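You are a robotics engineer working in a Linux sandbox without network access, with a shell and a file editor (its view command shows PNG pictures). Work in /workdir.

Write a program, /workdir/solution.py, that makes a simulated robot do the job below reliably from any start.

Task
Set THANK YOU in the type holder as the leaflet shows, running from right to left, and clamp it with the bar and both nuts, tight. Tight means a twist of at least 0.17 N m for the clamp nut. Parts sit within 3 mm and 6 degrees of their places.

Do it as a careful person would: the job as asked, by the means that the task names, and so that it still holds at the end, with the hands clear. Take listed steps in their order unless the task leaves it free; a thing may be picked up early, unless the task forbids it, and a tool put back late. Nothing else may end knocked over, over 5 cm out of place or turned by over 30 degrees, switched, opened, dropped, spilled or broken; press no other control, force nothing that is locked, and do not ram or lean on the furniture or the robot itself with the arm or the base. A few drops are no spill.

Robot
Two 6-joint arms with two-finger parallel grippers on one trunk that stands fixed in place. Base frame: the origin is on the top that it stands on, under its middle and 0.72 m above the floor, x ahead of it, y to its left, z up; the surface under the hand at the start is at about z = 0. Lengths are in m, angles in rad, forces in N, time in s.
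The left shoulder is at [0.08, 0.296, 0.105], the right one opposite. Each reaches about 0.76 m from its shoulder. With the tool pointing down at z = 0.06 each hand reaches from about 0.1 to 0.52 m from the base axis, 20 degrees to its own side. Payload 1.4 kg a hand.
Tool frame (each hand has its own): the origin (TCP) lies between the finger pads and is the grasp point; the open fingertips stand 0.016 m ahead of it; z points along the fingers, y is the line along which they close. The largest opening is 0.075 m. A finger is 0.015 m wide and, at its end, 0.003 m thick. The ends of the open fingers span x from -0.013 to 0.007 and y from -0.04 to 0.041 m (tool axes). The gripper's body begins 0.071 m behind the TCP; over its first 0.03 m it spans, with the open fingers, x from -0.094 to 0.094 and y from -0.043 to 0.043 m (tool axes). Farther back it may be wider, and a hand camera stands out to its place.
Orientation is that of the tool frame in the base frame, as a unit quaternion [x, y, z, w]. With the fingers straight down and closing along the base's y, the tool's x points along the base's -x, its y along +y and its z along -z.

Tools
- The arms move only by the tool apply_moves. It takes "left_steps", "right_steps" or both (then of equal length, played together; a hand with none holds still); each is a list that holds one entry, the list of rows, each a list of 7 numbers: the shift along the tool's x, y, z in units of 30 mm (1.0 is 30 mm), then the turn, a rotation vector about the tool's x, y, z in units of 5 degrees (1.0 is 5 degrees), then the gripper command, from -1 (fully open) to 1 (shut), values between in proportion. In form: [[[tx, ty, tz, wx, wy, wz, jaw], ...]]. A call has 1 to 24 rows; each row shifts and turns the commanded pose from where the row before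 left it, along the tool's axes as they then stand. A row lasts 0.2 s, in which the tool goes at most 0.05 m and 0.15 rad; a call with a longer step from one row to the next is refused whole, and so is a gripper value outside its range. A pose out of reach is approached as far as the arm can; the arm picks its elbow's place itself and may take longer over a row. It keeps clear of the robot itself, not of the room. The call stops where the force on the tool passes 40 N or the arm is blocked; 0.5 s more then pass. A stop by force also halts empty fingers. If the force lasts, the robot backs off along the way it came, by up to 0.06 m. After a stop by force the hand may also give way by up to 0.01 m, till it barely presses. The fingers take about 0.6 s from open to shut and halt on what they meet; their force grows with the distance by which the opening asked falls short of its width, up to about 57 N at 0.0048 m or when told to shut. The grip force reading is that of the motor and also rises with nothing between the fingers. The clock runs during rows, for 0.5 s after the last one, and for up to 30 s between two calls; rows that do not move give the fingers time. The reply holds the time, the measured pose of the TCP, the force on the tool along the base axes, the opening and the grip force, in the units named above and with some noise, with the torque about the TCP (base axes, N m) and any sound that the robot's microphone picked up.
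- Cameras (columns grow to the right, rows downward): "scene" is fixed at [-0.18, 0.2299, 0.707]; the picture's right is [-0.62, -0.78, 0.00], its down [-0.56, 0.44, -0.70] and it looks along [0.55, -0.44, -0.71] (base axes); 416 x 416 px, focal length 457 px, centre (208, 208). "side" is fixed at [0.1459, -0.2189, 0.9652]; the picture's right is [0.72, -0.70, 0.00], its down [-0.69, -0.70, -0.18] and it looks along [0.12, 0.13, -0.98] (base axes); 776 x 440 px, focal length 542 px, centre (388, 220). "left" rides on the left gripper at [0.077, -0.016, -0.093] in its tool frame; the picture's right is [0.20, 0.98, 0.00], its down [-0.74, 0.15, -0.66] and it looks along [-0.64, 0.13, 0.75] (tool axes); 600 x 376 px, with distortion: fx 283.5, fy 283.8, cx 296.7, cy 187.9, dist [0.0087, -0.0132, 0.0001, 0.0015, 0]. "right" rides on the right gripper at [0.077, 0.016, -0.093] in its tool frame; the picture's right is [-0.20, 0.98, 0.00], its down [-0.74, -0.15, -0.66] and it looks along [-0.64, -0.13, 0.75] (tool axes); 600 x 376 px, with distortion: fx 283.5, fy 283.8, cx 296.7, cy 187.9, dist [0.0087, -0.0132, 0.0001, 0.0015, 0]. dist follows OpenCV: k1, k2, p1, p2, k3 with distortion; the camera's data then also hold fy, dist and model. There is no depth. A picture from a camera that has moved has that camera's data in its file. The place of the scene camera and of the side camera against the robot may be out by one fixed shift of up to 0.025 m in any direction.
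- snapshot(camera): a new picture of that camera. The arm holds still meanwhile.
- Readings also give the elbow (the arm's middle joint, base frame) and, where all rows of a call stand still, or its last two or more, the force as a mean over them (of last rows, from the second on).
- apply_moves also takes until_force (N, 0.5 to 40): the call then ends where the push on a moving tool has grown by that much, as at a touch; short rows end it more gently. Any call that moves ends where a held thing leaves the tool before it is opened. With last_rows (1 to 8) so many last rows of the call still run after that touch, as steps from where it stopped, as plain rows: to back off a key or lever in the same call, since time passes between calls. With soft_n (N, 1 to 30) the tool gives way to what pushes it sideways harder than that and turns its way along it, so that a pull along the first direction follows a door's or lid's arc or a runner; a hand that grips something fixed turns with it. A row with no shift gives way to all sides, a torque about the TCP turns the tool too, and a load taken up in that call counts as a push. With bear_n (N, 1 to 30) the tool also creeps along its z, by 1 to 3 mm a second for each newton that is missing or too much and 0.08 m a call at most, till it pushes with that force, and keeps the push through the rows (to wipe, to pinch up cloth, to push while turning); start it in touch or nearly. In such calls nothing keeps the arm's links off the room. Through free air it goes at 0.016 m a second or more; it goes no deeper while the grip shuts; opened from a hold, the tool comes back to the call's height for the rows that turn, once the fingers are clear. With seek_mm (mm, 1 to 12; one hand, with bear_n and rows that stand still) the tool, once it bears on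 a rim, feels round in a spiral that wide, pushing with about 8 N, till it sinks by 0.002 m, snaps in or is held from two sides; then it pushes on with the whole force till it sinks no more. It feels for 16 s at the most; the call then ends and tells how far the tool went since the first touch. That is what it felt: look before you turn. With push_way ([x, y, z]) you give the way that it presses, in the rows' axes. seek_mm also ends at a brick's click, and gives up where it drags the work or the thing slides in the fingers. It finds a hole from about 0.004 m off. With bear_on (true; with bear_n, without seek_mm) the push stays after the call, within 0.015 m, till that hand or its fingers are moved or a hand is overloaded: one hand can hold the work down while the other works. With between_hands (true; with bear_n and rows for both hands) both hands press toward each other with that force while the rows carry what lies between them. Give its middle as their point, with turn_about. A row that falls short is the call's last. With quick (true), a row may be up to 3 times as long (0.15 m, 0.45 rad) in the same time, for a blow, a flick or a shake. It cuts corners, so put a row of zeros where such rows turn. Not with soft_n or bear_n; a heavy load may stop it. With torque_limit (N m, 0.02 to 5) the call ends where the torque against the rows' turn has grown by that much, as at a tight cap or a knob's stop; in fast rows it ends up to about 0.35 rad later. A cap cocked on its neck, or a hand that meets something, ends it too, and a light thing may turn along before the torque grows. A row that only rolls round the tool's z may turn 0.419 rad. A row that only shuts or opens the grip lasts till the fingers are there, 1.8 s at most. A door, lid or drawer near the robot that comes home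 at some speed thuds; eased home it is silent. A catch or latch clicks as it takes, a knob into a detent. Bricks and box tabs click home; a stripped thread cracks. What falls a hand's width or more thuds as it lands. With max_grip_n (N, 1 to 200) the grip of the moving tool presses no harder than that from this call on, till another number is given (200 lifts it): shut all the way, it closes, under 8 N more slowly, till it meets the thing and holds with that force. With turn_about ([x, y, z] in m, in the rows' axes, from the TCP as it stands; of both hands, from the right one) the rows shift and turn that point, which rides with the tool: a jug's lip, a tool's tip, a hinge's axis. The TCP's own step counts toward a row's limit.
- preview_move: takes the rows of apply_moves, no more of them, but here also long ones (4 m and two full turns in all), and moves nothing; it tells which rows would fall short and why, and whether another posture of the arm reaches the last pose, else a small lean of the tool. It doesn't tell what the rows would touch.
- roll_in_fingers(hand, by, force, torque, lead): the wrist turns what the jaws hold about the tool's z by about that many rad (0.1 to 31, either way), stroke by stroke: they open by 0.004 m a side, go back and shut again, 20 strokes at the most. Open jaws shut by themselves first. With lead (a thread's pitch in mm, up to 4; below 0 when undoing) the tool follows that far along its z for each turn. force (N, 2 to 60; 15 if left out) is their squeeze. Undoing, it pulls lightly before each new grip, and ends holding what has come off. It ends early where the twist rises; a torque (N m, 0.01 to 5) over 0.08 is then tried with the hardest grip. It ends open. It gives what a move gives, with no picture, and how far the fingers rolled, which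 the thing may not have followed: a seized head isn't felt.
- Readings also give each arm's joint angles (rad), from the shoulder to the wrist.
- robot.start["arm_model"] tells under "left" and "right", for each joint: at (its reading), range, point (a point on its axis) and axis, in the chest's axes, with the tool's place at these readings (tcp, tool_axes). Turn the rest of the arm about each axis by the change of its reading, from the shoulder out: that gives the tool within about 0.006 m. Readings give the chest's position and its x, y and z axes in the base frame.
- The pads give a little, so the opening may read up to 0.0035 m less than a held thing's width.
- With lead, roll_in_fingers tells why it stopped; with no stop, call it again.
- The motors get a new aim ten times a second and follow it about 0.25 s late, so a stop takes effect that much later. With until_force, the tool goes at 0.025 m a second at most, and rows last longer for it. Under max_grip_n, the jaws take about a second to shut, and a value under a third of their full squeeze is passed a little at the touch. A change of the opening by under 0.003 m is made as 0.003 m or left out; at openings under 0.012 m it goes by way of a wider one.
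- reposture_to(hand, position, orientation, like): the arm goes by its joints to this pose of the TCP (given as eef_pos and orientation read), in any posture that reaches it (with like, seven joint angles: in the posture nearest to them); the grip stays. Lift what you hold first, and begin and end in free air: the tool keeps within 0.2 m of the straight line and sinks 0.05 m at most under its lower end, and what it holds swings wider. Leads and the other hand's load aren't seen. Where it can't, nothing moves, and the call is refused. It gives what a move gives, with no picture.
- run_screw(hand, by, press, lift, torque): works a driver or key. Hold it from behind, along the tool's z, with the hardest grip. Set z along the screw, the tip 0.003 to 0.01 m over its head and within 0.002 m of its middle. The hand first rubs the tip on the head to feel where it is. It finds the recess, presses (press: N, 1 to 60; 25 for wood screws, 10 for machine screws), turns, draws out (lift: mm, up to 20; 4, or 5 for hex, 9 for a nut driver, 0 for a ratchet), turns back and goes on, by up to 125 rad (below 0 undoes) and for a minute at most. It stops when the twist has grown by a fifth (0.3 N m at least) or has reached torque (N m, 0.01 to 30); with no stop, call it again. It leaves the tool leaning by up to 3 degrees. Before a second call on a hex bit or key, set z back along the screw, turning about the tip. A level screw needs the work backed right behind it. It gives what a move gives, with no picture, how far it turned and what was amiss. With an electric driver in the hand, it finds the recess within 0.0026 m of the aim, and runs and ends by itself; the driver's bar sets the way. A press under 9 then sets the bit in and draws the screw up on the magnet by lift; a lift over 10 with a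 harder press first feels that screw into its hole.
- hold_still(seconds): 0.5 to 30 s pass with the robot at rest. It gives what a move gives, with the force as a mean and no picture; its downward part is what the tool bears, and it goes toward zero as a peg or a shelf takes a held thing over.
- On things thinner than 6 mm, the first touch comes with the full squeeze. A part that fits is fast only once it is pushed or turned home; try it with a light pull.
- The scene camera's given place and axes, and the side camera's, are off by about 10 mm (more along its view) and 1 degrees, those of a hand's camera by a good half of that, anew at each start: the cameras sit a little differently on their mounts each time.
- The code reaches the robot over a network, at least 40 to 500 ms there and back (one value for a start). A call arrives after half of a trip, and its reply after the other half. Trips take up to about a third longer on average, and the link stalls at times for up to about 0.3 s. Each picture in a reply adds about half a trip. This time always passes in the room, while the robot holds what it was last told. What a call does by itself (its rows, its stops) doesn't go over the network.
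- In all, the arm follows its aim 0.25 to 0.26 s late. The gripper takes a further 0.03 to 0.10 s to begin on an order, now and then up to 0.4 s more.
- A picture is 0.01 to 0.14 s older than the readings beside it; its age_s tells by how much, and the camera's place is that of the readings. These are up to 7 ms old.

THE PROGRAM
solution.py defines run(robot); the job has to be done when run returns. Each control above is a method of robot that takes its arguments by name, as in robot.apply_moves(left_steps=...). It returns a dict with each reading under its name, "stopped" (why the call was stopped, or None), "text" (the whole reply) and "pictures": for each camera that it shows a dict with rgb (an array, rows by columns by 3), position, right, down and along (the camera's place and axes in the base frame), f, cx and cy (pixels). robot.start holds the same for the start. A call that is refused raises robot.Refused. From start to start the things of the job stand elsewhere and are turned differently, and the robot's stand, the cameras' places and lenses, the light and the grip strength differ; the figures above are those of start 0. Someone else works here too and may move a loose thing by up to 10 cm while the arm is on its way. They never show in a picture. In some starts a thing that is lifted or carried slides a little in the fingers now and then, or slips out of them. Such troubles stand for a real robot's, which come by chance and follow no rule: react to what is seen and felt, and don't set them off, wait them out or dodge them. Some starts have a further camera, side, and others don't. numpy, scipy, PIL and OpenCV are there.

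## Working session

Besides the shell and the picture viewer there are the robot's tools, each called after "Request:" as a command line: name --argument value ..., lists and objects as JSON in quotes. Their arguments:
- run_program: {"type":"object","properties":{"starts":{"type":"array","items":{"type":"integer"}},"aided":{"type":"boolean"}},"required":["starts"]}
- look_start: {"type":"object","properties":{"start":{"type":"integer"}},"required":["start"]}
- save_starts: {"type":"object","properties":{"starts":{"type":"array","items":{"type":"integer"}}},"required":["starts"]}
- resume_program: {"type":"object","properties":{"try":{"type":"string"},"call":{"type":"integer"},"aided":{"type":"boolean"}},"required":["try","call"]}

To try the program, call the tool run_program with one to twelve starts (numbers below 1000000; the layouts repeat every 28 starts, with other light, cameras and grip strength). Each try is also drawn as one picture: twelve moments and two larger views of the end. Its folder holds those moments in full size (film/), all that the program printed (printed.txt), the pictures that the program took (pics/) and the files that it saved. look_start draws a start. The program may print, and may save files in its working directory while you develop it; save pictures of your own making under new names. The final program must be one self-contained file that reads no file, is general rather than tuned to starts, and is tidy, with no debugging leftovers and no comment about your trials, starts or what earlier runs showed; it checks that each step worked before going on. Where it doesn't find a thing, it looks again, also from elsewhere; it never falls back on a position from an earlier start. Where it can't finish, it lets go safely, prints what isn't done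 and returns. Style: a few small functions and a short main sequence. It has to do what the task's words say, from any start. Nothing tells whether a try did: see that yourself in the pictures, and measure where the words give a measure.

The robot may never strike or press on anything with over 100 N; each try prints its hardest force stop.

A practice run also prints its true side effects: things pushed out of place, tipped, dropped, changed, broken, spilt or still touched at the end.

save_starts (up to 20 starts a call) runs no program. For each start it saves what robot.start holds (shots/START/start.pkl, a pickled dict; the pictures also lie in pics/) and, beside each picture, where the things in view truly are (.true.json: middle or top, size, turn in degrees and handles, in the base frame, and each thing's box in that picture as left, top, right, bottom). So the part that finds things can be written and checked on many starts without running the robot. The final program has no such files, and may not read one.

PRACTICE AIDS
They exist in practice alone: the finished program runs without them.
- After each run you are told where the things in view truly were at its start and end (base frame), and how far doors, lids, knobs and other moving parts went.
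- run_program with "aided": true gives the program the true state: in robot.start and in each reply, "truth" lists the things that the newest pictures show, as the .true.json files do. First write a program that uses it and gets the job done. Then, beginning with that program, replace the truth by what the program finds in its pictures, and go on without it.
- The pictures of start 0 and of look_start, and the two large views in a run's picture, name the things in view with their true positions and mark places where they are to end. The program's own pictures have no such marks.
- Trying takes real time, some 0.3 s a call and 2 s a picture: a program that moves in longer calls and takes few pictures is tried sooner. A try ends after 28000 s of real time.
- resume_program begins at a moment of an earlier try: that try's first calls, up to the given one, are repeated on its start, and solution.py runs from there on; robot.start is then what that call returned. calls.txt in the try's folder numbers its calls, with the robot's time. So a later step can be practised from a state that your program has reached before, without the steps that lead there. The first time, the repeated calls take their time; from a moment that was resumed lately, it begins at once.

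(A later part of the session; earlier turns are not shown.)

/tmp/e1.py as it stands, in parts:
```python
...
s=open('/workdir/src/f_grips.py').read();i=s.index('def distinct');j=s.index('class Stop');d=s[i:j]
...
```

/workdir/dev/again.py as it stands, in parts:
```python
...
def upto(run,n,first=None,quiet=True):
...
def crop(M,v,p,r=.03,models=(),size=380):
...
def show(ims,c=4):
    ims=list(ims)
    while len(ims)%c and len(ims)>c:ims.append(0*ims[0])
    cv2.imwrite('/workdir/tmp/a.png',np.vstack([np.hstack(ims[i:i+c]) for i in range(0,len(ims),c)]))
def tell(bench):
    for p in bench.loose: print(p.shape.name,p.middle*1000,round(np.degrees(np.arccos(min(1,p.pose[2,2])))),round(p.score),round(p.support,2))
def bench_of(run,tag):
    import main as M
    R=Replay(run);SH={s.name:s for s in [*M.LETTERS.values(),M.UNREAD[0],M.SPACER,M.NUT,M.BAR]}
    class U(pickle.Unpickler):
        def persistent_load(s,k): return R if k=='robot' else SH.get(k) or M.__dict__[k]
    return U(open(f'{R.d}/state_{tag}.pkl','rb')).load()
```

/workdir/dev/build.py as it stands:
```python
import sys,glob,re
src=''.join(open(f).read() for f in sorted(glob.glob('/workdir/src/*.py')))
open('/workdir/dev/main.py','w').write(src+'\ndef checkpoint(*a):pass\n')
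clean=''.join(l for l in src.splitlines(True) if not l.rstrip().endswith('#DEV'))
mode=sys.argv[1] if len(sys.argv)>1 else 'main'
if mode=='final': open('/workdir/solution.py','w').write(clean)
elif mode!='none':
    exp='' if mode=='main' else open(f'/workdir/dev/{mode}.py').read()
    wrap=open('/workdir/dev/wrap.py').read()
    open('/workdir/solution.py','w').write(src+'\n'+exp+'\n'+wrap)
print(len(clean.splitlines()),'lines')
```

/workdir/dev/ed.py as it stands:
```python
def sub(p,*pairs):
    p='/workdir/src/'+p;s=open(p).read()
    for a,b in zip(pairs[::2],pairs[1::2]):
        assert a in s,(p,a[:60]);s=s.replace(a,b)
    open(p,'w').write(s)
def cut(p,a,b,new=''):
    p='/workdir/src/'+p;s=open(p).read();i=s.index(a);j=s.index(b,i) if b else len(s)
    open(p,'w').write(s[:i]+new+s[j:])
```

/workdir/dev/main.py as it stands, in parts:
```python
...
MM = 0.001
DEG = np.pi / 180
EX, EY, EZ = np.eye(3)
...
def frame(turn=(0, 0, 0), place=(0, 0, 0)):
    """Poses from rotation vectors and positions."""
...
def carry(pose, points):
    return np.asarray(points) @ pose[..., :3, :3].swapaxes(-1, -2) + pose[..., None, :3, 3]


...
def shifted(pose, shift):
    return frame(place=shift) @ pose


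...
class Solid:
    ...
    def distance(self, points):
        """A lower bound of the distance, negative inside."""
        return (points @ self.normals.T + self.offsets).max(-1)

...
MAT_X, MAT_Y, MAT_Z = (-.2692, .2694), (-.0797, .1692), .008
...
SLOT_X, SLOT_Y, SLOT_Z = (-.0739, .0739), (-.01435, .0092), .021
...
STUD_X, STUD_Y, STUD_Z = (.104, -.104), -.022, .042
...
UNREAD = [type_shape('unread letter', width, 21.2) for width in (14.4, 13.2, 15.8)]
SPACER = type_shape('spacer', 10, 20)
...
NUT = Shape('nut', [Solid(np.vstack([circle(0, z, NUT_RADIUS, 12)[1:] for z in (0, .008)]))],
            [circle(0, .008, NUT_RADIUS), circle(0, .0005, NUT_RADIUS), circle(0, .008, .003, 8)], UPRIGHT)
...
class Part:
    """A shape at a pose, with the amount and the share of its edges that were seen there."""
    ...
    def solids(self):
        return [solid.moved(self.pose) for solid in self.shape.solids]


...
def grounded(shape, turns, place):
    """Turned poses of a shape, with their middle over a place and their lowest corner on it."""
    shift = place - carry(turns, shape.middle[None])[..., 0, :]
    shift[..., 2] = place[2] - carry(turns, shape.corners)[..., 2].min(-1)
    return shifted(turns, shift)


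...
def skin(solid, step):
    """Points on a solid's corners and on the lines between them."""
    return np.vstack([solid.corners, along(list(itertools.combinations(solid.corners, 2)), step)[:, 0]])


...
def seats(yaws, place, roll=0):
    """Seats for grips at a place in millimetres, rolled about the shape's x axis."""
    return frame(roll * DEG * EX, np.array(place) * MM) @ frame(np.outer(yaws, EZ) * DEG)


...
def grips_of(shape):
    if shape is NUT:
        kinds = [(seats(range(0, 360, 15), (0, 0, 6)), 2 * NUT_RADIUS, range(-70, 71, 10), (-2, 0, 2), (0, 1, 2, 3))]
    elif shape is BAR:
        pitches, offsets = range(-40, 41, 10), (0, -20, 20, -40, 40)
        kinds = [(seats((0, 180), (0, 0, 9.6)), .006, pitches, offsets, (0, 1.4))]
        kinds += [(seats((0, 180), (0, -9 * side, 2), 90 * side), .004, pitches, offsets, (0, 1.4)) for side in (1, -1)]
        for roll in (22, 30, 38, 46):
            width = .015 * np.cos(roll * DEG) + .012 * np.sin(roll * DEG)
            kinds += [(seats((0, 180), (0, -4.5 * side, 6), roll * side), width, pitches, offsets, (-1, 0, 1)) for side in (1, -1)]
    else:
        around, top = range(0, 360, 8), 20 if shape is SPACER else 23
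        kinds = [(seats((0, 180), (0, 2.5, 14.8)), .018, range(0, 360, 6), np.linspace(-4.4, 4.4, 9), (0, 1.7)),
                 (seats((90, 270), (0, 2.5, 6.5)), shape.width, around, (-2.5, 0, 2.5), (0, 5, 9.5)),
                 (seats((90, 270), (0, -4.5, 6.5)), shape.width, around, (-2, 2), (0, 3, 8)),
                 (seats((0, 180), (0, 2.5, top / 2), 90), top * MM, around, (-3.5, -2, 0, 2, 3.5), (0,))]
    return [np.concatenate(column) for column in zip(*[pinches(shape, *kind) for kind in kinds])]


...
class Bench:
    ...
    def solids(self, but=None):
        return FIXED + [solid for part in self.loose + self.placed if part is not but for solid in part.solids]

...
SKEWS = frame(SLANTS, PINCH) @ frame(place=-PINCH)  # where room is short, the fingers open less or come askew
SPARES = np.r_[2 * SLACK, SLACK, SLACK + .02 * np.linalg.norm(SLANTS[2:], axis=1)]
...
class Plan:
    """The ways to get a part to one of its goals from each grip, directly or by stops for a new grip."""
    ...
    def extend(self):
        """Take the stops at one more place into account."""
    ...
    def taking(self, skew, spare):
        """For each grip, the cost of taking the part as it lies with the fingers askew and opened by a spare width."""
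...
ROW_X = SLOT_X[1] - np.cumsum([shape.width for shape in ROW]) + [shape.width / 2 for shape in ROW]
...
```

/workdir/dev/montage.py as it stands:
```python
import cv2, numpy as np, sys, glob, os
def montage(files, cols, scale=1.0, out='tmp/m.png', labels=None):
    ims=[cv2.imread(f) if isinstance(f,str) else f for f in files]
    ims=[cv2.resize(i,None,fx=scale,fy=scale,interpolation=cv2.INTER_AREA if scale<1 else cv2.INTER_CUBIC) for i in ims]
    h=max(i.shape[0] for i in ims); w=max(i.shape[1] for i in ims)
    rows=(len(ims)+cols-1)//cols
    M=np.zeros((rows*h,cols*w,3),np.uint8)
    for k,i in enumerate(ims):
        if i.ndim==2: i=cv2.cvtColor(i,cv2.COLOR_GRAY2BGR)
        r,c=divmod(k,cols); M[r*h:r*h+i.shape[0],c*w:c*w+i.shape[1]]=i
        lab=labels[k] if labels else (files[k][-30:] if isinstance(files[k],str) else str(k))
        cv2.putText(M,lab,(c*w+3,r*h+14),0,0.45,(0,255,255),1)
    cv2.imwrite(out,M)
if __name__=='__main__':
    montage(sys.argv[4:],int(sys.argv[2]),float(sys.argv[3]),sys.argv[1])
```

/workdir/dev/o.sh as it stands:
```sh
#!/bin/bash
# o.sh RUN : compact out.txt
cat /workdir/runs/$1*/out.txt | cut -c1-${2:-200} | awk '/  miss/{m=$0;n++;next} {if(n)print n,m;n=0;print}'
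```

```bash
cd /workdir; cat src/c_arm.py | sed -n 1,300p; for s in 164 172 175 178 179; do grep -B3 -A4 'cut.*left the tool' runs/041_start$s/out.txt | cut -c1-170 | grep -v 'seat_type\|clamp:'; echo; done
```

```text
# ---------------------------------------------------------------- the arm

BAND = DEG * np.array([.35, 1.1, .8, .78, .78, .65])
PLAY = DEG * np.array([.16, .05, .03, .09, .14, .06])
LEADS, JERK = np.outer([-1, 1], BAND + PLAY), .2 * DEG
SOME_JOINTS = grid(*[(0, 1)] * 6)[1:]
SPREAD = np.ravel([[.025, .025, .008, .015, .015, .03],  # the base's pose
                   [.02, .02, .02, .06, .06, .06],  # the joints' offsets
                   [.0008] * 6,  # their play
                   [.001, .001, .001, .003, .003, .003],  # the hand's pose on the wrist
                   [.012, .012, .006, .012, .012, .012],  # the drift of the outstretched arm
                   [.0012] * 6])  # the joints' passing errors
NO_DRIFT = np.zeros(6)
KNUCKLES = MM * np.array([(80, 21, -106, 56), (61, 15, -123, 59), (-12, 27, -55, 70), (-12, -27, -55, 70),
                          (-77, 29, -66, 62), (-77, -29, -66, 62)])  # points of the hand and the room that they need


def strayed(joints, drift):
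    """How the arm departs from its model as the elbow straightens."""
    step = drift / (1 + (joints[..., 2:3] / .65) ** 4)
    return frame(step[..., 3:], step[..., :3])


class Chain:
    """The nominal kinematics of an arm in the robot's frame."""

    def __init__(self, start, side):
        model, chest = start['arm_model'][side], np.array(start['chest position'])
        self.rest, self.limits, points, axes = (np.delete(np.array(model[key], float), 2, 0)
                                                for key in ('at', 'range', 'point', 'axis'))
        self.points, self.axes = points + chest, unit(axes)
        self.home = from_axes(model['tool_axes'][0], model['tool_axes'][2], model['tcp'] + chest)

    def links(self, joints):
        turns = frame(self.axes * (joints - self.rest)[..., None]) @ frame(place=-self.points)
        turns[..., :3, 3] += self.points
        return np.stack(list(itertools.accumulate(np.moveaxis(turns, -3, 0), np.matmul)), -3)

    def forward(self, joints):
        return self.links(joints)[..., -1, :, :] @ self.home

    def room(self, joints):
        """How far the joints stay from their limits, and the hand from the upper arm, a centimetre counting as 0.1 rad."""
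        links = self.links(joints)
        points = carry(inv(links[..., 1, :, :]) @ links[..., -1, :, :] @ self.home, KNUCKLES[:, :3]) - self.points[1]
        bone = unit(self.points[2] - self.points[1])
        clearance = np.linalg.norm(points - np.maximum(0, points @ bone)[..., None] * bone, axis=-1) - KNUCKLES[:, 3]
        return np.concatenate([joints - self.limits[:, 0] - [0, 0, .25, 0, .3, 0], self.limits[:, 1] - joints, 10 * clearance], -1).min(-1)

    def inverse(self, goals, seed=None, drift=NO_DRIFT):
        """The joint angles that come nearest to tool poses."""
        if seed is None:
            out = goals[..., :3, 3] - .19 * goals[..., :3, 2] - .044 * goals[..., :3, 0] - self.points[0]
            seed = [0, .2, 1.5, 1.2, 1.57, 0] + np.arctan2(out[..., 1:2], out[..., :1]) * self.axes[0, 2] * np.eye(6)[0]
            near = inv(self.forward(seed)) @ goals
            seed[..., 5] = np.arctan2(near[..., 1, 0], near[..., 0, 0]) * np.sign(self.axes[5] @ self.home[:3, 2])
        joints = np.broadcast_to(seed, goals.shape[:-2] + (6,))
        for _ in range(14):
            links = self.links(joints)
            pose = links[..., -1, :, :] @ self.home
            miss = gap(goals, strayed(joints, drift) @ pose)
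            if np.abs(miss).max(initial=0) < 1e-6:
                break
            axes = (links[..., :3, :3] @ self.axes[..., None])[..., 0]
            slope = twist_rows(axes, carry(links, self.points[:, None])[..., 0, :], pose[..., None, :3, 3])[..., [3, 4, 5, 0, 1, 2]]
            step = np.linalg.solve(slope @ slope.swapaxes(-1, -2) + 1e-5 * np.eye(6), slope @ miss[..., None])[..., 0]
            joints = joints + step * .5 / np.maximum(.5, np.abs(step).max(-1, keepdims=True))
        return joints


class Arm:
    """An arm with its camera, calibrated in the holder's frame as it goes."""

    def __init__(self, robot, side, holder):
        self.robot, self.side, self.chain = robot, side, Chain(robot.start, side)
        self.base, self.state, self.doubt = inv(holder), 0 * SPREAD, np.diag(SPREAD ** 2)
        self.nominal = self.mount = inv(self.chain.home) @ View(robot.start['pictures'][side]).read
        self.reply, self.joints, self.lag = robot.start, self.chain.rest, np.zeros(6)
        self.aim, self.seen, self.opening, self.adrift = self.chain.rest, self.chain.rest, OPEN, True
        self.leads, self.walls = LEADS, []

    def reading(self, name):
        return np.array(self.reply[f'{self.side}_{name}'])

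    @property
    def width(self):
        return float(self.reading('gripper_width'))

    def ends(self, state):
        return nudge(self.base, state[..., :6]), frame(state[..., 21:24], state[..., 18:21])

    def bend(self, state, lag):
        """The links' angles less the motors'."""
        return state[..., 6:12] + state[..., 30:] - lag * (PLAY + state[..., 12:18])

    def tool_at(self, joints, lag=0, state=None):
        state = self.state if state is None else state
        (base, flange), angles = self.ends(state), joints + self.bend(state, lag)
        return base @ strayed(angles, state[..., 24:30]) @ self.chain.forward(angles) @ flange

    @property
    def tool(self):
        return self.tool_at(self.joints, self.lag)

    def solve(self, tools, seed=None):
        """Motor angles for true tool poses, and their room to the limits (negative: no solution)."""
        base, flange = self.ends(self.state)
        joints = self.chain.inverse(inv(base) @ tools @ inv(flange), seed, self.state[24:30]) - self.bend(self.state, 0)
        miss = np.abs(gap(self.tool_at(joints), tools)).max(-1)
        return joints, np.where(miss < 1e-4, self.chain.room(joints), -1)

    def track(self, joints):
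        self.lag = np.clip(self.lag + (joints - self.joints) / PLAY, -1, 1)
        self.joints = joints

    def call(self, name, **arguments):
        try:
            self.reply = getattr(self.robot, name)(**arguments)
        except self.robot.Refused as refusal:
            raise Trouble(f'a move is refused ({refusal})') from None
        self.track(np.delete(self.reading('joint angles'), 2))

    def rows(self, aims):
        """The rows of a move that takes the motors' aims through the given angles."""
        poses = self.chain.forward(np.vstack([self.aim, aims]))
        rows = gap(inv(poses[:-1]) @ poses[1:], np.eye(4)) / np.repeat([.03, 5 * DEG], 3)
        return np.c_[rows, np.full(len(rows), 1 - 2 * self.opening / OPEN)]

    def between(self, aims, pace=1., climb=.004):
        """Joint angles a row apart, on straight lines through the given ones. Low down, rows climb little, as the wrist lags."""
        steps = []
        for a, b in itertools.pairwise([self.aim, *aims]):
            probe = self.chain.forward(np.linspace(a, b, 17))
            speed = np.linalg.norm(gap(probe[1:], probe[:-1]).reshape(16, 2, 3), axis=2) / [.045, .14]
            rise = np.ptp(probe[:, 2, 3]) / (climb + max(0, probe[:, 2, 3].mean() - .095))
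            steps += list(np.linspace(a, b, int(max(16 * speed.max() / pace, rise)) + 2)[1:])
        return steps

    def allows(self, goals, then=()):
        """Whether the arm can go through the postures, and then to some near ones, without meeting the robot."""
        self.anchor()
        steps = self.between(goals, climb=1)
        rows = self.rows([part[-1] for part in np.array_split(steps, min(24 - len(then), len(steps)))] + list(then))
        with contextlib.suppress(self.robot.Refused):
            return 'every row is in reach' in self.robot.preview_move(**{f'{self.side}_steps': [rows.tolist()]})['text']
        return False

    def play(self, aims, pace=1., **options):
        """Send the motors' aims through the given angles and let the arm settle."""
        rows = self.rows(self.between(aims, pace) + 3 * [aims[-1]])
        for part in np.array_split(rows, -(-len(rows) // 24)):
            self.call('apply_moves', **{f'{self.side}_steps': [part.tolist()]}, **options)
            if self.reply['stopped'] or any('out of reach' in key for key in self.reply):
                self.aim, self.adrift = self.joints, True
                print('cut', self.reply['stopped'], self.joints)  #DEV
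                raise Trouble(self.reply['stopped']) if self.reply['stopped'] else Short('a move falls short')
        self.aim = aims[-1]

    def grip(self, opening, force=200):
        """Work the fingers. The arm may relax meanwhile, so its commanded pose is not known afterwards."""
        self.anchor()
        self.opening = opening
        with contextlib.suppress(Trouble):
            self.play([self.aim], max_grip_n=force)
        self.aim, self.adrift = self.joints, True

    def jump(self, joints):
        """Go to a posture by the joints, if that can be done."""
        pose = self.chain.forward(joints)
        with contextlib.suppress(Trouble):
            self.call('reposture_to', hand=self.side, position=pose[:3, 3].tolist(), like=np.insert(joints, 2, 0).tolist(),
                      orientation=Rotation.from_matrix(pose[:3, :3]).as_quat().tolist())
            self.aim, self.adrift = joints, False

    def anchor(self):
        """After a call was cut short, make the commanded pose known again; too near the robot, back off for that."""
        for way in (None, unit(self.chain.rest - self.joints), -np.eye(6)[2], -np.eye(6)[1]):
            if self.adrift and way is not None:
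                print('escape', way)  #DEV
                with contextlib.suppress(Trouble):
                    self.play([self.aim + .08 * way], climb=1)
            if self.adrift:
                self.jump(self.joints)

    @property
    def posture(self):
        """The joint angles, less the play that the last move has taken up."""
        return self.joints + self.bend(self.state, self.lag) - self.bend(self.state, 0)

    def swing(self, *goals, free=True, **options):
        """Move through postures, leading each motor by its friction; moves in free air tell how much that is."""
        self.anchor()
        aims, lead = [], self.aim - self.posture
        for a, b in itertools.pairwise([self.posture, *goals]):
            ways = np.array([a - b, b - a]) > .05 * DEG
            lead, before = np.select(ways, self.leads, lead), lead
            aims += [a + lead, b + lead][int(np.all(lead == before)):]
        self.play(aims, **options)
        if free:
            lesson = (.25 * ways + .2 * ways.any(0)) * np.clip(b - self.posture, -.8 * DEG, .8 * DEG)
            self.leads = np.clip(LEADS + .98 * (self.leads - LEADS) + lesson, LEADS - 1.3 * DEG, LEADS + 1.3 * DEG)

    def postures(self, tools):
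        joints, room = self.solve(np.asarray(tools), self.joints)
        if np.any(room < 0):
            raise Trouble('a pose is out of reach')
        return joints

    def follow(self, *tools):
        """Go gently through tool poses at which the hand may touch something."""
        self.swing(*self.postures(tools), free=False, pace=.3)

    def slopes(self, posture):
        """How the tool moves with each joint."""
        return gap(self.tool_at(posture + 1e-5 * np.eye(6)), self.tool_at(posture)) / 1e-5

    def reach(self, tool, leeway, patience=3):
        """Bring the tool near a pose in free air. The joints jerk, so as few as possible do the correcting."""
        goal = self.postures(tool)
        for tries in range(patience + 9):
            with contextlib.suppress(Short):
                self.swing(goal)
            print('  miss', gap(self.tool, tool) * np.repeat([1000, 57.3], 3))  #DEV
            miss = gap(tool, self.tool) / leeway
            if np.linalg.norm(miss) < 1 + .3 * max(0, tries - patience):
                break
            slopes = self.slopes(self.posture) / leeway * SOME_JOINTS[..., None]
            steps = np.linalg.solve(slopes @ slopes.swapaxes(1, 2) + np.eye(6) / (3 * DEG) ** 2, slopes @ miss[:, None])
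            left = ((miss - (steps * slopes).sum(1)) ** 2).sum(1) + ((slopes * JERK) ** 2).sum((1, 2))
            goal = self.posture + steps[left.argmin(), :, 0]

    def snapshot(self):
        view = View(self.robot.snapshot(camera=self.side)['pictures'][self.side], self.width)
        self.track(self.chain.inverse(view.read @ inv(self.nominal), self.joints))
        view.joints, view.lag, view.mount = self.joints, self.lag, self.mount
        return view

    def predict(self, view):
        """Set a view's pose from the calibration; gives that pose's slope by the calibration's terms."""
        poses = self.tool_at(view.joints, view.lag, self.state + 1e-6 * np.eye(37, 36, -1)) @ self.mount
        view.pose, view.mount = poses[0], self.mount
        return gap(poses[1:], poses[0]).T / 1e-6

    def locate(self, view):
        """Fit a view to the mat and the holder, and learn from it if enough of their edges are found."""
        keep = np.r_[np.ones(30), np.full(6, np.exp(-np.abs(view.joints - self.seen).max() / .3 - .1))]
        self.state, self.seen = self.state * keep, view.joints
        self.doubt = self.doubt * np.outer(keep, keep) + np.diag((1 - keep ** 2) * SPREAD ** 2)
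        slope = self.predict(view)
        stiffness = inv(slope @ self.doubt @ slope.T + np.diag(np.repeat([.1 * MM, .0003], 3) ** 2))
        expected, fits = view.pose, []
        for reaches, trust in (((6, 2.5), 1), ((20, 11, 6, 2.5), .1), ((50, 35, 20, 11, 6, 2.5), .005)):
            support, information = align(view, expected, trust * stiffness, reaches)
            fits.append((support - .04 * len(fits), view.pose, information + (1 - trust) * stiffness))
            if support > .56:
                break
        view.support, view.pose, information = max(fits, key=lambda fit: fit[0])
        if view.support < LOCATED:
            view.pose = expected
            return view
        view.note = 1 - np.argmax([fit[0] for fit in fits]), gap(view.pose, expected)  #DEV
        gain = self.doubt @ slope.T @ stiffness
        self.state = self.state + gain @ gap(view.pose, expected)
        self.doubt = self.doubt - gain @ (inv(stiffness) - inv(information)) @ gain.T
        return view

    def anneal(self, views, state):
        """Fit the calibration to some views, from a first guess. Gives the share of edges found, and the result."""
        stiffness, self.state = np.diag(SPREAD ** -2), state
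        for reach in (90, 70, 50, 35, 25, 16, 11, 8, 5, 4):
            found = []
            for view in views:
                slope = self.predict(view)
                rows, places, strengths = landmarks(view, reach)
                found.append((rows @ slope, places, strengths))
            step, _, support = settle(*map(np.concatenate, zip(*found)), np.geomspace(reach / 2, reach / 4, 4), stiffness,
                                      -stiffness @ self.state, .1)
            self.state = self.state + step
        return support.mean(), self.state

    def calibrate(self, views):
        """Find the camera's mount, the arm's base and the joints' offsets from a few views of the mat."""
        self.mount = find_mount(views, self.nominal)
        guesses = np.vstack([0 * SPREAD, *[side * np.diag(SPREAD)[[0, 1, 9]] for side in (1, -1)]])
        fits = [self.anneal(views, guess) for guess in guesses]
        print(np.array([fit[0] for fit in fits]))  #DEV
        self.state = max(fits, key=lambda fit: fit[0])[1]
        if np.median([self.locate(view).support for view in views]) < LOCATED:
            raise Trouble('the mat is not recognised')
[331]   miss [ 1.14 -0.37 -0.74  0.16 -0.39 -0.32]
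[334] grasp 0 18.0 17.1
[335] hold K [ 0.01 -0.05 -0.01  0.33  0.01 -0.11] 37 41 0.68 0.0171 
[337] cut stopped in row 14 (right hand): the held thing left the tool; the commanded pose is now the measured one [ 1.03  0.09  1.78  1.05  1.58 -1.35]
[351] examine False K nut [-72.8   26.5   25.17] 3 1 0.83 3
[351] examine True None unread letter [-46.63  52.63  14.83] 91 48 0.67 2

[506]   miss [ 0.78 -1.36 -0.17 -0.11  0.01  0.23]
[507] sight Y [-0.38 -0.04  0.29 -0.15  0.47 -0.39] 45 0.74 0.77
[508]   miss [-0.91  0.17  0.47  0.28  0.06  0.15]
[511] cut stopped in row 14 (right hand): the held thing left the tool; the commanded pose is now the measured one [0.07 0.21 1.81 0.8  1.85 0.87]
[526] examine True Y Y [210.88 -45.77  19.11] 0 128 0.75 3
[526] plan Y 0 4.5 way 0 1 2.4 tool z [ 0.4  -0.02 -0.91] [-9.28  2.5  28.96]
[530] sight Y [-0.02  0.11  0.14  0.18  0.05 -2.07] 50 0.78 0.78
--
[867]   miss [ 0.57 -0.24  0.82 -0.41  0.01 -0.2 ]
[870] grasp 0 24.4 22.599999999999998
[871] hold nut [-0.65  0.06  0.    0.05 -0.14 -0.  ] 21 22 0.82 0.0226 
[873] cut stopped in row 17 (right hand): the held thing left the tool; the commanded pose is now the measured one [0.14 0.66 1.04 1.35 1.54 1.63]
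[888] examine True nut nut [197.49  84.63  11.93] 0 72 0.78 3
[888] plan nut 0 0.8 way 0 2 0.8 tool z [ 0.  0. -1.] [-1.41  1.41 19.  ]
[893] sight nut [-0.11  0.04  0.09 -0.09 -0.04 -0.  ] 29 0.85 0.72

[434]   miss [ 0.17  0.25 -0.03  0.2  -0.07  0.52]
[437] grasp 0 18.0 17.2
[438] hold O [-0.5   0.15 -0.02  0.04 -0.16  0.05] 48 50 0.8 0.0172 
[440] cut stopped in row 14 (right hand): the held thing left the tool; the commanded pose is now the measured one [ 0.93 -0.04  1.97  1.02  1.61 -1.44]
[453] examine True O O [-55.51  -2.44  35.15] 36 130 0.72 3
[453] plan O 12 6.8 way 0 2 0.8 tool z [ 0.01 -0.07 -1.  ] [-0.   -3.86 26.18]
[456] sight O [-0.07 -0.04  0.05  0.1  -0.04 -0.15] 42 0.71 0.7

[517]   miss [ 0.25 -0.18 -0.3   0.03 -0.04 -0.01]
[518] sight U [-0.04 -0.09  0.06 -0.    0.16  0.1 ] 56 0.77 0.77
[519]   miss [-0.7   0.42  0.32  0.12  0.34  0.08]
[522] cut stopped in row 11 (right hand): the held thing left the tool; the commanded pose is now the measured one [ 1.13  0.72  1.08  1.32  1.6  -0.46]
[537] examine False U unread letter [-158.17   87.27   15.11] 91 -1 0.35 3
[537] examine True None unread letter [-166.65   95.09   15.18] 90 41 0.67 2
[537] plan unread letter 96 13.9 way 0 1 0.1 tool z [ 0.02  0.03 -1.  ] [15.49  2.08 11.5 ]

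[379]   miss [ 0.26  0.17  0.7  -0.01 -0.25  0.4 ]
[382] grasp 0 18.0 17.0
[383] hold Y [-0.64  0.23 -0.09  0.07  0.96  0.4 ] 20 25 0.61 0.017 
[385] cut stopped in row 12 (right hand): the held thing left the tool; the commanded pose is now the measured one [ 0.68 -0.    1.89  1.    1.99  1.49]
[398] examine False Y spacer [38.18  6.64 28.81] 117 5 0.5 3
[464] bars [(array([ 17.56, 161.23,  18.15]), 521), (array([ 17.56, 161.23,  18.15]), 521), (array([ 7.34, 42.69, 17.49]), 196), (array([-116.87,  169.05,   25.71]), 50)]
[464] examine True O O [-170.04  -42.56   19.12] 0 176 0.76 4
--
[859]   miss [ 0.76  1.82  0.27  0.02 -0.24  0.21]
[862] grasp 0 24.4 22.700000000000003
[863] hold nut [ 0.18  0.12  0.01 -0.02  0.02 -0.  ] 18 18 0.72 0.0227 
[865] cut stopped in row 12 (right hand): the held thing left the tool; the commanded pose is now the measured one [ 0.76  0.61  1.2   1.26  1.58 -0.53]
[881] examine True nut nut [ 1.08 83.38 11.85] 0 69 0.76 3
[881] plan nut 0 0.8 way 0 2 0.8 tool z [-0.  0. -1.] [-1.    1.73 19.  ]
[885] sight nut [-0.   -0.11 -0.   -0.02  0.08  0.  ] 26 0.8 0.77
```

```bash
cd /workdir; sed -n '/CHECKPOINT 11/,/CHECKPOINT 12/p' runs/041_start172/out.txt | cut -c1-200 | grep -v ' step\|miss' | head -30;  sed -n '/CHECKPOINT 10/,/CHECKPOINT 11/p' runs/041_start172/out.txt | cut -c1-200 | grep -v ' step\|miss'; cat dev/w.sh; dev/w.sh 041_start172 698 708
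```

```text
[729] CHECKPOINT 11 call 729 t 1517.0
[745] inspect bar [-0.65  0.33 -0.18 -0.03  0.19 -0.03] 280 0.72
[745] plan bar 2 11.9 way 0 2 3.3 tool z [-0.14  0.73 -0.67] [-22.08 -21.32   2.  ]
[750] sight bar [-8.1   0.61  0.04  0.45 -0.06  0.16] 65 0.8 0.6
[752] sight bar [-2.42 -0.24  0.31 -0.02 -0.47 -0.92] 67 0.74 0.65
[756] grasp 0 4.0 3.3
[757] hold bar [-0.43  0.29  0.   -0.01 -0.05  0.02] 51 53 0.84 0.0033 
[761] set_down 0 [ -0.   115.15  27.71] [0.   0.81 0.59] [ 0.18  0.58 -0.8 ]
[762] hold bar [-0.72 -0.11 -0.02  0.1   0.05  0.14] 46 47 0.79 0.0033 
[786] inspect bar [-13.24  -6.91   0.27   0.64  -0.02  -0.13] 484 0.8
[786] plan bar 0 0.4 way 0 2 0.4 tool z [ 0.    0.01 -1.  ] [ 0.   0.  21.6]
[790] sight bar [ 0.14  0.13 -0.14 -0.06  0.05  0.03] 91 0.82 0.68
[793] sight bar [ 0.07  0.01 -0.06  0.26 -0.01  0.04] 74 0.73 0.67
[797] grasp 0 6.0 5.6
[798] hold bar [-0.18  0.06 -0.02  0.02 -0.02  0.02] 58 60 0.78 0.0056 
[802] hold bar [ 0.43  0.06  0.03  0.12 -0.18  0.03] 59 63 0.79 0.0056 
[813] hold bar [-0.15 -0.14  0.05  0.33 -0.54  0.06] 56 62 0.77 0.0056 
[813] peck [0.69 2.97 1.83 1.86 0.13 0.07]
[815] hold bar [-0.24 -0.06  0.03  0.42 -0.56 -0.03] 55 60 0.75 0.0056 
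[826] hold bar [-0.01  0.02  0.02  0.15 -0.2   0.  ] 58 63 0.78 0.0056 
[826] peck [ 0.26 -0.68 -9.02 -0.68  0.07  0.14]
[843] inspect bar [ 0.21 -0.72  0.34  0.85 -0.05 -0.02] 449 0.74
[843] CHECKPOINT 12 call 843 t 1739.4
[644] CHECKPOINT 10 call 644 t 1336.3
[656] examine True spacer spacer [-151.87 -199.51    9.73] 0 65 0.64 3
[656] plan spacer 12 4.7 way 0 1 0.0 tool z [ 0.01 -0.   -1.  ] [ 0.  -2.5 26.5]
[661] sight spacer [ 0.61 -0.33 -0.03  0.03 -0.63 -2.67] 32 0.82 0.77
[663] sight spacer [0.04 0.03 0.01 0.32 0.39 1.29] 30 0.78 0.74
[667] grasp 0 10.0 9.2
[668] hold spacer [-0.16 -0.06 -0.01  0.01  0.02  0.02] 22 22 0.83 0.0092 
[671] set_down 0 [ 0. 90.  8.] [0. 0. 1.] [-0. -0. -1.]
[672] hold spacer [-0.   -0.02 -0.    0.01 -0.15 -0.01] 18 18 0.73 0.0092 
[690] examine True spacer spacer [-1.18 88.16 17.9 ] 0 92 0.81 3
[690] plan spacer 0 0.7 way 0 1 0.2 tool z [-0.  0. -1.] [-3.3  2.5 28.5]
[694] sight spacer [-0.01 -0.08 -0.08 -0.1  -0.08 -1.14] 29 0.72 0.65
[696] sight spacer [ 0.08 -0.01 -0.11 -0.16 -0.14  0.11] 31 0.73 0.67
[704] cut stopped in row 1 (right hand): the force on the tool passed its limit at 40 N (the readings are from after the stop); the commanded pose is now the measured one [0.56 0.49 1.54 1.04 1.54 1.3
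[706] grasp 0 18.0 16.6
[707] hold spacer [-0.83 -0.16 -0.01  0.06 -0.37  0.17] 29 30 0.81 0.0166 
[712] hold spacer [-0.07 -0.08  0.02  0.38  0.17 -0.02] 25 27 0.75 0.0166 
[717] hold spacer [-0.02  0.28  0.02 -0.1   0.    0.  ] 30 31 0.83 0.0166 
[729] sight spacer [ 0.23  0.2  -0.11  0.21  0.05  0.91] 9 0.59 0.71
[729] CHECKPOINT 11 call 729 t 1517.0
#!/bin/bash
# w.sh RUN from to [width]: part of compact out.txt
/workdir/dev/o.sh $1 ${4:-150} | awk -v a=$2 -v b=$3 '{match($0,/\[[0-9]+\]/);n=substr($0,RSTART+1,RLENGTH-2)+0; if(n>=a&&n<=b)print}'
7 [703]   miss [ 0.35  0.09 -1.54  0.08  0.06  0.07]
[704] cut stopped in row 1 (right hand): the force on the tool passed its limit at 40 N (the readings are from after the stop); the commanded pose is 
[706] grasp 0 18.0 16.6
[707] hold spacer [-0.83 -0.16 -0.01  0.06 -0.37  0.17] 29 30 0.81 0.0166 
```

```bash
cd /workdir; cat dev/again.py; cat dev/z15.py; sed -n 1,140p src/e_parts.py
```

```text
"""upto(run,n): replay a run's own program from the checkpoint before call n; gives module, bench, {call: view}"""
import re,types,contextlib,io
from replay import *
from montage import montage
def upto(run,n,first=None,quiet=True):
    R=Replay(run);M=types.ModuleType('sol');sys.modules['sol']=M
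    exec(compile(open(R.d+'/solution.py').read(),'solution.py','exec'),M.__dict__);cv2.setNumThreads(1)
    cps=[(int(t),int(c)) for t,c in re.findall(r'CHECKPOINT (\d+) call (\d+)',open(R.d+'/out.txt').read()) if int(c)<=(first or n)]
    R.L=R.L[:n+1] if R.number(0) is not None else 0
    V={};M.notes=[];loc=M.Arm.locate
    def locate(s,v):
        v.call=R.n;V[R.n]=v;return loc(s,v)
    M.Arm.locate=locate;M.checkpoint=lambda *a:None
    class U(pickle.Unpickler):
        def persistent_load(s,k): return R if k=='robot' else M._SH.get(k) or M.__dict__[k]
    box=[];B=M.Bench.__init__
    M.Bench.__init__=lambda s,a:(B(s,a),box.append(s))[0]
    with contextlib.suppress(End),contextlib.redirect_stdout(io.StringIO() if quiet else sys.stdout):
        if not cps: M._run(R)
        else:
            t,R.n=cps[-1];box.append(U(open(f'{R.d}/state_{t}.pkl','rb')).load())
            steps=[(M.seat_type,i) for i in range(11)]+[(M.lay_bar,),(M.clamp,M.STUD_X[0]),(M.clamp,M.STUD_X[1])]
            with contextlib.suppress(M.Trouble):
                for s in steps[t:]: M.attempt(s[0],box[0],*s[1:])
    return M,box[0] if box else None,V
def crop(M,v,p,r=.03,models=(),size=380):
    u=v.project(p);k=r*v.focal[0]/np.linalg.norm(v.eye-p);sc=size/2/k
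    A=np.array([[sc,0,size/2-u[0]*sc],[0,sc,size/2-u[1]*sc]]);im=cv2.warpAffine(v.rgb[...,::-1].copy(),A,(size,size),flags=cv2.INTER_CUBIC)
    im=(255*(im/255)**.7).astype(np.uint8)
    for P in models:
        if hasattr(P,'shape') and hasattr(P,'pose'):P=M.carry(P.pose,P.shape.edges[P.shape.shown(P.pose,v),0])
        for w in (v.project(P)-u)*sc+size/2:
            if abs(w).max()<2000:cv2.circle(im,tuple((w*16).astype(int)),14,(0,0,255),-1,cv2.LINE_AA,4)
    cv2.putText(im,str(getattr(v,'call','')),(5,20),0,.6,(0,255,255),2)
    return im
def show(ims,c=4):
    ims=list(ims)
    while len(ims)%c and len(ims)>c:ims.append(0*ims[0])
    cv2.imwrite('/workdir/tmp/a.png',np.vstack([np.hstack(ims[i:i+c]) for i in range(0,len(ims),c)]))
def tell(bench):
    for p in bench.loose: print(p.shape.name,p.middle*1000,round(np.degrees(np.arccos(min(1,p.pose[2,2])))),round(p.score),round(p.support,2))
def bench_of(run,tag):
    import main as M
    R=Replay(run);SH={s.name:s for s in [*M.LETTERS.values(),M.UNREAD[0],M.SPACER,M.NUT,M.BAR]}
    class U(pickle.Unpickler):
        def persistent_load(s,k): return R if k=='robot' else SH.get(k) or M.__dict__[k]
    return U(open(f'{R.d}/state_{tag}.pkl','rb')).load()
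from again import *
from main import *
import time
np.set_printoptions(suppress=True,linewidth=200,precision=2)
goals=frame([[0 * EX, 15 * DEG * EX]], [ROW_X[10], np.mean(SLOT_Y), SLOT_Z])
for run,tag,at in (('035_start71',0,(-.105,-.124,0)),('034_start83',10,(-.179,-.095,0)),('038_start139',10,(-.179,-.095,0)),('035_start60',0,(-.152,-.2,0)),('034_start72',6,(-.107,-.2,0))):
    b=bench_of(run,tag);part=min(b.loose,key=lambda p:apart(p.middle,at));arm=b.arm;b.spoilt=[];arm.walls=[arm.walls[0],*furniture(arm)]
    print(run,part.middle*1000)
    t=time.time();p=Plan(b,part,goals)
    A,O,G,W=p.first_grips(True);print(time.time()-t)
    for a,o,g,w in list(zip(A,O,G,W))[:8]:
        T=part.pose@a;print('  ',round(w*1000),round(o*1000),np.degrees(gap(inv(g)@a,np.eye(4))[3:]).round(),T[:3,3]*1000,T[:3,2],*arm.solve(T))


# ---------------------------------------------------------------- the parts and their recognition

def arc(x, y, a, b, turn=(0, 360)):
    return (heading(np.linspace(*turn, 13) * DEG)[:, :2] * (a, b) + (x, y)).tolist()


WIDTHS = dict(T=13, H=14.7, A=15.6, N=14.8, K=13.8, Y=13.6, O=16, U=14.3)
STROKES = dict(T=[[(-1, 1), (1, 1)], [(0, 1), (0, -1)]], H=[[(-1, -1), (-1, 1)], [(1, -1), (1, 1)], [(-1, 0), (1, 0)]],
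               A=[[(-1, -1), (0, 1), (1, -1)], [(-.6, -.35), (.6, -.35)]], N=[[(-1, 1), (-1, -1), (1, 1), (1, -1)]],
               K=[[(1, -1), (1, 1)], [(-1, 1), (1, -.2)], [(-1, -1), (.35, .15)]], O=[arc(0, 0, 1, 1)],
               Y=[[(-1, 1), (0, 0), (1, 1)], [(0, 0), (0, -1)]], U=[[(-1, 1), *arc(0, -.28, 1, .72, (180, 360)), (1, 1)]])
FACE = grid(np.arange(-6, 6.1, .75), np.arange(-5.25, 10.6, .75), [22.3]) * MM
UPRIGHT, ON_SIDE, ON_END = [np.zeros(3)], [90 * DEG * EY, -90 * DEG * EY], [-90 * DEG * EX, 180 * DEG * EY, 114 * DEG * EX]


class Shape:
    """A part's solids, its edges and the turns in which it can rest. The origin is under its middle."""

    def __init__(self, name, solids, lines, rests, step=2 * MM, marks=()):
        self.name, self.solids, self.rests = name, solids, frame(rests)
        self.edges, self.step = np.vstack([along(lines, step), *[along([line], .6 * MM) for line in marks]]), step
        self.corners = np.vstack([solid.corners for solid in solids])
        self.middle = EZ * self.corners[:, 2].max() / 2

    def shown(self, poses, view):
        """Which edge points the part itself doesn't hide."""
        eye = carry(inv(poses), view.eye[None])[..., 0, :]
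        return ~np.any([solid.hides(self.edges[:, 0], eye, -.2 * MM) for solid in self.solids], 0)


def circle(x, z, radius, corners=16):
    return heading(np.linspace(0, 2 * np.pi, corners + 1)) * radius + [x, 0, z]


def type_shape(name, width, height):
    half, foot = width / 2, 9.2
    profile = [(-11.5, 0), (11.5, 0), (11.5, height), (-6.5, height), (-6.5, foot), (-11.5, foot), (-11.5, 0)]
    lines = [[(x, y, max(z, .6)) for y, z in profile] for x in (-half, half)]
    lines += list(np.swapaxes(lines, 0, 1)[:-1])
    solids = [Solid(MM * grid((-half, half), y, z)) for y, z in (((-6.5, 11.5), (0, height)), ((-11.5, 11.5), (0, foot)))]
    image = np.zeros((300, 300), np.uint8)
    for stroke in STROKES.get(name, ()):
        cv2.polylines(image, [((np.array(stroke) * (half - 2.4, 6.35) + (15, 17.6)) * 10).round().astype(np.int32)], False, 1, 29)
    for contour in cv2.findContours(image, cv2.RETR_LIST, cv2.CHAIN_APPROX_NONE)[0]:
        lines.append([(x / 10 - 15, y / 10 - 15, 22.3) for x, y in (*contour[::16, 0], contour[0, 0])])
    shape = Shape(name, solids, [np.array(line) * MM for line in lines], UPRIGHT + ON_SIDE + ON_END)
    shape.width, shape.height = width * MM, height * MM
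    shape.glyph = blur(image.astype(np.float32), 5)[tuple((FACE[:, 1::-1] / MM * 10 + 150).round().astype(int).T)]
    return shape


LETTERS = {name: type_shape(name, width, 21.2) for name, width in WIDTHS.items()}
UNREAD = [type_shape('unread letter', width, 21.2) for width in (14.4, 13.2, 15.8)]
SPACER = type_shape('spacer', 10, 20)
NUT_RADIUS = .0122
NUT = Shape('nut', [Solid(np.vstack([circle(0, z, NUT_RADIUS, 12)[1:] for z in (0, .008)]))],
            [circle(0, .008, NUT_RADIUS), circle(0, .0005, NUT_RADIUS), circle(0, .008, .003, 8)], UPRIGHT)
BAR = Shape('bar', [box((-.116, .116), (-.012, .012), (0, .004)), box((-.05, .05), (-.003, .003), (0, .012))],
            [outline((-.116, .116), (-.012, .012), z) for z in (0, .004)] + [outline((-.05, .05), (-.003, .003), z) for z in (.004, .0118)] +
            [circle(x, z, .0034, 8) for x in (-.104, .104) for z in (0, .004)], UPRIGHT + [138 * DEG * EX, -138 * DEG * EX], 4 * MM,
            [[(x, -.0025, z), (x, .0025, z)] for x in (-.05, .05) for z in (.004, .0118)])


class Part:
    """A shape at a pose, with the amount and the share of its edges that were seen there."""

    def __init__(self, shape, pose, score=0., support=0.):
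        self.shape, self.pose, self.score, self.support = shape, pose, score, support

    @property
    def middle(self):
        return carry(self.pose, self.shape.middle[None])[0]

    @property
    def solids(self):
        return [solid.moved(self.pose) for solid in self.shape.solids]


def ground(points):
    """The height of the table, the mat or the holder under points."""
    def within(x, y):
        return (points[..., 0] > x[0]) & (points[..., 0] < x[1]) & (points[..., 1] > y[0]) & (points[..., 1] < y[1])
    return np.select([within(SLOT_X, SLOT_Y), within(HOLDER_X, HOLDER_Y), within(MAT_X, MAT_Y)], [SLOT_Z, HOLDER_Z, MAT_Z])


def sight(shape, poses, view, solids):
    """A shape's edge points and directions for each pose, and how much each counts in a view. The slot's edges don't."""
    points, directions = carry(poses, shape.edges[:, 0]), shape.edges[:, 1] @ poses[..., :3, :3].swapaxes(-1, -2)
    own = (np.abs(SLOT.distance(points * (1 - EZ))) > 1.5 * MM) | (points[..., 2] > HOLDER_Z + 2.5 * MM) | (HOLDER not in solids)
    length = np.minimum(view.normals(points, directions)[2] * shape.step / 3, 1)
    return points, directions, length * own * shape.shown(poses, view) * view.sees(points, solids)


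def refine(shape, poses, views, solids, spread, reaches=(4, 2.5, 2)):
    """Fit poses of a shape to the edges in some views; gives them as parts, the best first."""
    centring = frame(place=shape.middle)
    start = poses = poses @ centring
    stiffness = np.diag(np.asarray(spread, float) ** -2)
    for reach in reaches:
        found = []
        for view in views:
            points, directions, weights = sight(shape, poses @ inv(centring), view, solids)
            lever, places, strengths = view.hits('edges', points, directions, reach)
            found.append((twist_rows(lever, points, poses[:, None, :3, 3]), places, strengths, weights))
        rows, places, strengths, weights = (np.concatenate(column, 1) for column in zip(*found))
        step, _, support = settle(rows, places, strengths, np.geomspace(reach / 2, .7, 4), stiffness, gap(start, poses) @ stiffness, .4 * weights)
        poses = nudge(poses, step)
    if shape is NUT:
        poses = from_axes(start[:, :3, 0], poses[:, :3, 2], poses[:, :3, 3])
    scores, shares = ((support - .35) * weights).sum(1), (support * weights).sum(1) / (weights.sum(1) + 1)
    return sorted(map(Part, [shape] * len(poses), poses @ inv(centring), scores, shares), key=lambda part: -part.score)


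def grounded(shape, turns, place):
    """Turned poses of a shape, with their middle over a place and their lowest corner on it."""
    shift = place - carry(turns, shape.middle[None])[..., 0, :]
    shift[..., 2] = place[2] - carry(turns, shape.corners)[..., 2].min(-1)
    return shifted(turns, shift)


def resting_poses(shape, place):
    """The ways a shape can stand or lie about a place, or lean there on the mat's edge. A nut may lie on the bar or a stud."""
    yaws = frame(np.arange(0, 360 if shape is not NUT else 1, 10)[:, None] * DEG * EZ)
    turns = (yaws @ shape.rests[:, None]).reshape(-1, 4, 4)
    around = heading(np.arange(4) * np.pi / 2)
    perches = [HOLDER_Z + .004, HOLDER_Z + .012] if shape is NUT and ground(place) > MAT_Z else []
    options = [(turns, level) for level in {*ground(place + .014 * around), *perches}]
    for out in around:
        level = ground(place + np.outer([.004, .016], out)).min()
        if level < ground(place - np.outer([.013, .026], out)).max():
            options += [(frame(np.cross(EZ, out) * tilt * DEG) @ turns[:3 * len(yaws)], level) for tilt in (18, 29, 40)]
    return np.concatenate([grounded(shape, turns, np.r_[place[:2], level]) for turns, level in options])


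def distinct(poses, costs, count):
    """The indices of the cheapest poses that differ clearly from one another."""
    best, order = [], np.argsort(costs)[:np.isfinite(costs).sum()]
    while len(best) < count and len(order):
```

```bash
cd /workdir/dev; cat > k1.py <<'E'
from again import *
import time
np.set_printoptions(suppress=True,linewidth=200,precision=2)
M,b,V=upto('041_start164',363)
tell(b)
part=[p for p in b.loose if 'unread' in p.shape.name][0]
print(part.pose,part.shape.width)
pickle.dump(part.pose,open('/workdir/tmp/k164.pkl','wb'))
p=M.Plan(b,part,b.goals)
for skew,spare in list(zip(M.SKEWS,M.SPARES))[:3]:
    t=p.taking(skew,spare)
    for w in np.unique(p.widths): print(round(w*1000,1),(p.widths==w).sum(),np.isfinite(t[p.widths==w]).sum(),t[p.widths==w].min())
while p.places:p.extend()
for w in np.unique(p.widths): print(round(w*1000,1),np.isfinite(p.onward[p.widths==w]).sum(),p.onward[p.widths==w].min())
show([crop(M,v,part.middle,.04,[part]) for v in list(V.values())[-3:]])
E
OMP_NUM_THREADS=1 timeout 550 python3 k1.py
```

```text
bar [  0.03 119.76  24.35] 0 613 0.81
O [-170.15  -42.65   18.85] 0 181 0.74
U [-148.52  136.21   19.16] 1 123 0.73
Y [267.61 -36.66  19.13] 1 117 0.73
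spacer [263.55 134.29  18.03] 0 73 0.8
spacer [-219.94   77.52   18.22] 0 61 0.71
nut [107.26 142.96  12.16] 0 61 0.88
nut [-182.87  187.64    4.03] 0 46 0.67
unread letter [-46.6   52.23  14.95] 90 75 0.7
[[ 0.   -1.   -0.02 -0.05]
 [ 0.01  0.02 -1.    0.06]
 [ 1.    0.    0.01  0.01]
 [ 0.    0.    0.    1.  ]] 0.0132
13.2 1350 0 inf
18.0 1144 0 inf
23.0 450 0 inf
13.2 1350 0 inf
18.0 1144 0 inf
23.0 450 0 inf
13.2 1350 0 inf
18.0 1144 0 inf
23.0 450 0 inf
13.2 911 4.474916510305049
18.0 1138 0.47491651030504956
23.0 420 12.792432018099678
```

View /workdir/tmp/a.png

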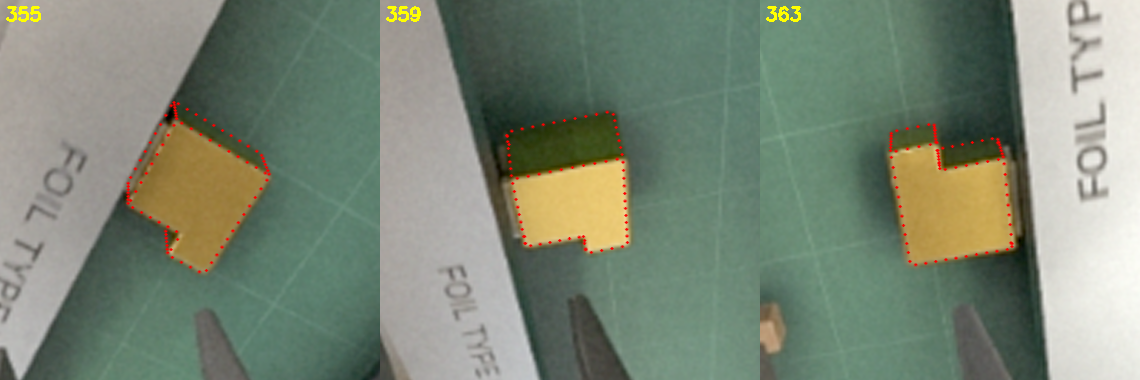

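```bash
cd /workdir/dev; python3 - <<'E'
from ed import *
sub('f_grips.py',"""                 (seats((0, 180), (0, 2.5, top / 2), 90),""","""                 (seats((0, 180), (0, 0, 4.6)), .023, around, (-2, 0, 2), (0,)),
                 (seats((0, 180), (0, 2.5, top / 2), 90),""")
E
python3 build.py none; cat > k2.py <<'E'
from again import *
from main import *
import time,collections
np.set_printoptions(suppress=True,linewidth=200,precision=2)
rng=np.random.default_rng(int(sys.argv[1]));N=int(sys.argv[2])
b=bench_of('041_start164',5);arm=b.arm;base=list(b.loose)
def drop(shape,where):
    r=rng.integers(len(shape.rests));yaw=rng.uniform(0,2*np.pi)
    if rng.random()<.4:yaw=round(yaw/np.pi*2)*np.pi/2+rng.normal()*.05
    T=frame(yaw*EZ)@shape.rests[r]
    p0,d={'back':([rng.uniform(-.12,.12),.03],EY),'front':([rng.uniform(-.12,.12),-.03],-EY),'end':([.11*(s:=rng.choice([-1,1])),rng.uniform(-.03,.03)],s*EX),
      'bar':([rng.uniform(-.11,.11),.11],-EY)}[where]
    sol=b.solids()
    pts=np.vstack([skin(s,.002) for s in shape.solids])
    for k in range(80):
        P=grounded(shape,T,np.r_[p0,MAT_Z]+d*k*.5*MM)
        if min(s.distance(carry(P,pts)).min() for s in sol)>0:break
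    g=rng.choice([0,rng.uniform(0,5)])
    return shifted(P,d*g*MM),r,round(yaw/DEG),round(g,1)
if __name__=='__main__':
  res=collections.defaultdict(list)
  for n in range(N):
    shape=[UNREAD[0],UNREAD[0],SPACER,NUT][n%4];where=rng.choice(['back','front','end','bar'],p=[.35,.3,.15,.2])
    b.loose=list(base);P,r,yaw,g=drop(shape,where);part=Part(shape,P);b.loose=base+[part];b.spoilt=[]
    goals=frame([[0 * EX, 15 * DEG * EX]], [ROW_X[5], np.mean(SLOT_Y), SLOT_Z]) if shape is not NUT else frame(np.outer(np.arange(0, 360, 30) * DEG, EZ), [.104, STUD_Y, STUD_Z])[:, None]
    p=Plan(b,part,goals);way=None
    for i,(sk,sp) in enumerate(zip(SKEWS,SPARES)):
        t=p.taking(sk,sp)
        if np.isfinite(t).any():way=i;break
    res[shape.name].append(way is not None)
    if way!=0:print(shape.name,where,'rest',r,'yaw',yaw,'gap',g,'way',way,t.min().round(1),round(p.widths[t.argmin()]*1000),flush=True)
  print({k:(sum(v),len(v)) for k,v in res.items()})
E
(OMP_NUM_THREADS=1 timeout 550 python3 k2.py 0 60 > ../tmp/k0.txt &  OMP_NUM_THREADS=1 timeout 550 python3 k2.py 1 60 > ../tmp/k1.txt; wait); cat ../tmp/k0.txt ../tmp/k1.txt
```

```text
1899 lines
spacer bar rest 2 yaw 296 gap 2.7 way None inf 18
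nut bar rest 0 yaw 16 gap 0.0 way None inf 24
spacer bar rest 1 yaw 240 gap 0.0 way None inf 18
unread letter front rest 4 yaw 236 gap 0.0 way 1 3.5 14
spacer end rest 1 yaw 232 gap 1.0 way 5 3.5 20
nut bar rest 0 yaw 59 gap 0.0 way None inf 24
spacer end rest 5 yaw 207 gap 0.0 way 4 4.7 20
nut bar rest 0 yaw 29 gap 0.9 way None inf 24
unread letter back rest 1 yaw 205 gap 3.3 way 1 2.4 23
spacer back rest 5 yaw 60 gap 0.0 way 1 4.5 10
{'unread letter': (30, 30), 'spacer': (13, 15), 'nut': (12, 15)}
unread letter front rest 4 yaw 52 gap 0.0 way 1 1.9 14
nut bar rest 0 yaw 364 gap 4.6 way None inf 24
spacer end rest 3 yaw 155 gap 1.0 way 5 0.9 20
spacer end rest 5 yaw 177 gap 3.8 way 2 5.9 20
unread letter front rest 5 yaw 264 gap 2.0 way 3 3.4 23
spacer front rest 3 yaw 103 gap 0.0 way None inf 18
spacer back rest 0 yaw 243 gap 0.0 way 5 1.7 18
unread letter front rest 5 yaw 93 gap 0.0 way 2 4.6 23
unread letter bar rest 1 yaw 333 gap 0.0 way 1 4.2 18
unread letter bar rest 1 yaw 346 gap 0.0 way 1 5.0 23
spacer front rest 3 yaw 61 gap 0.0 way 9 5.1 20
spacer bar rest 5 yaw 91 gap 0.0 way 2 4.8 20
spacer back rest 3 yaw 112 gap 0.0 way 4 0.9 20
{'unread letter': (30, 30), 'spacer': (14, 15), 'nut': (14, 15)}
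```

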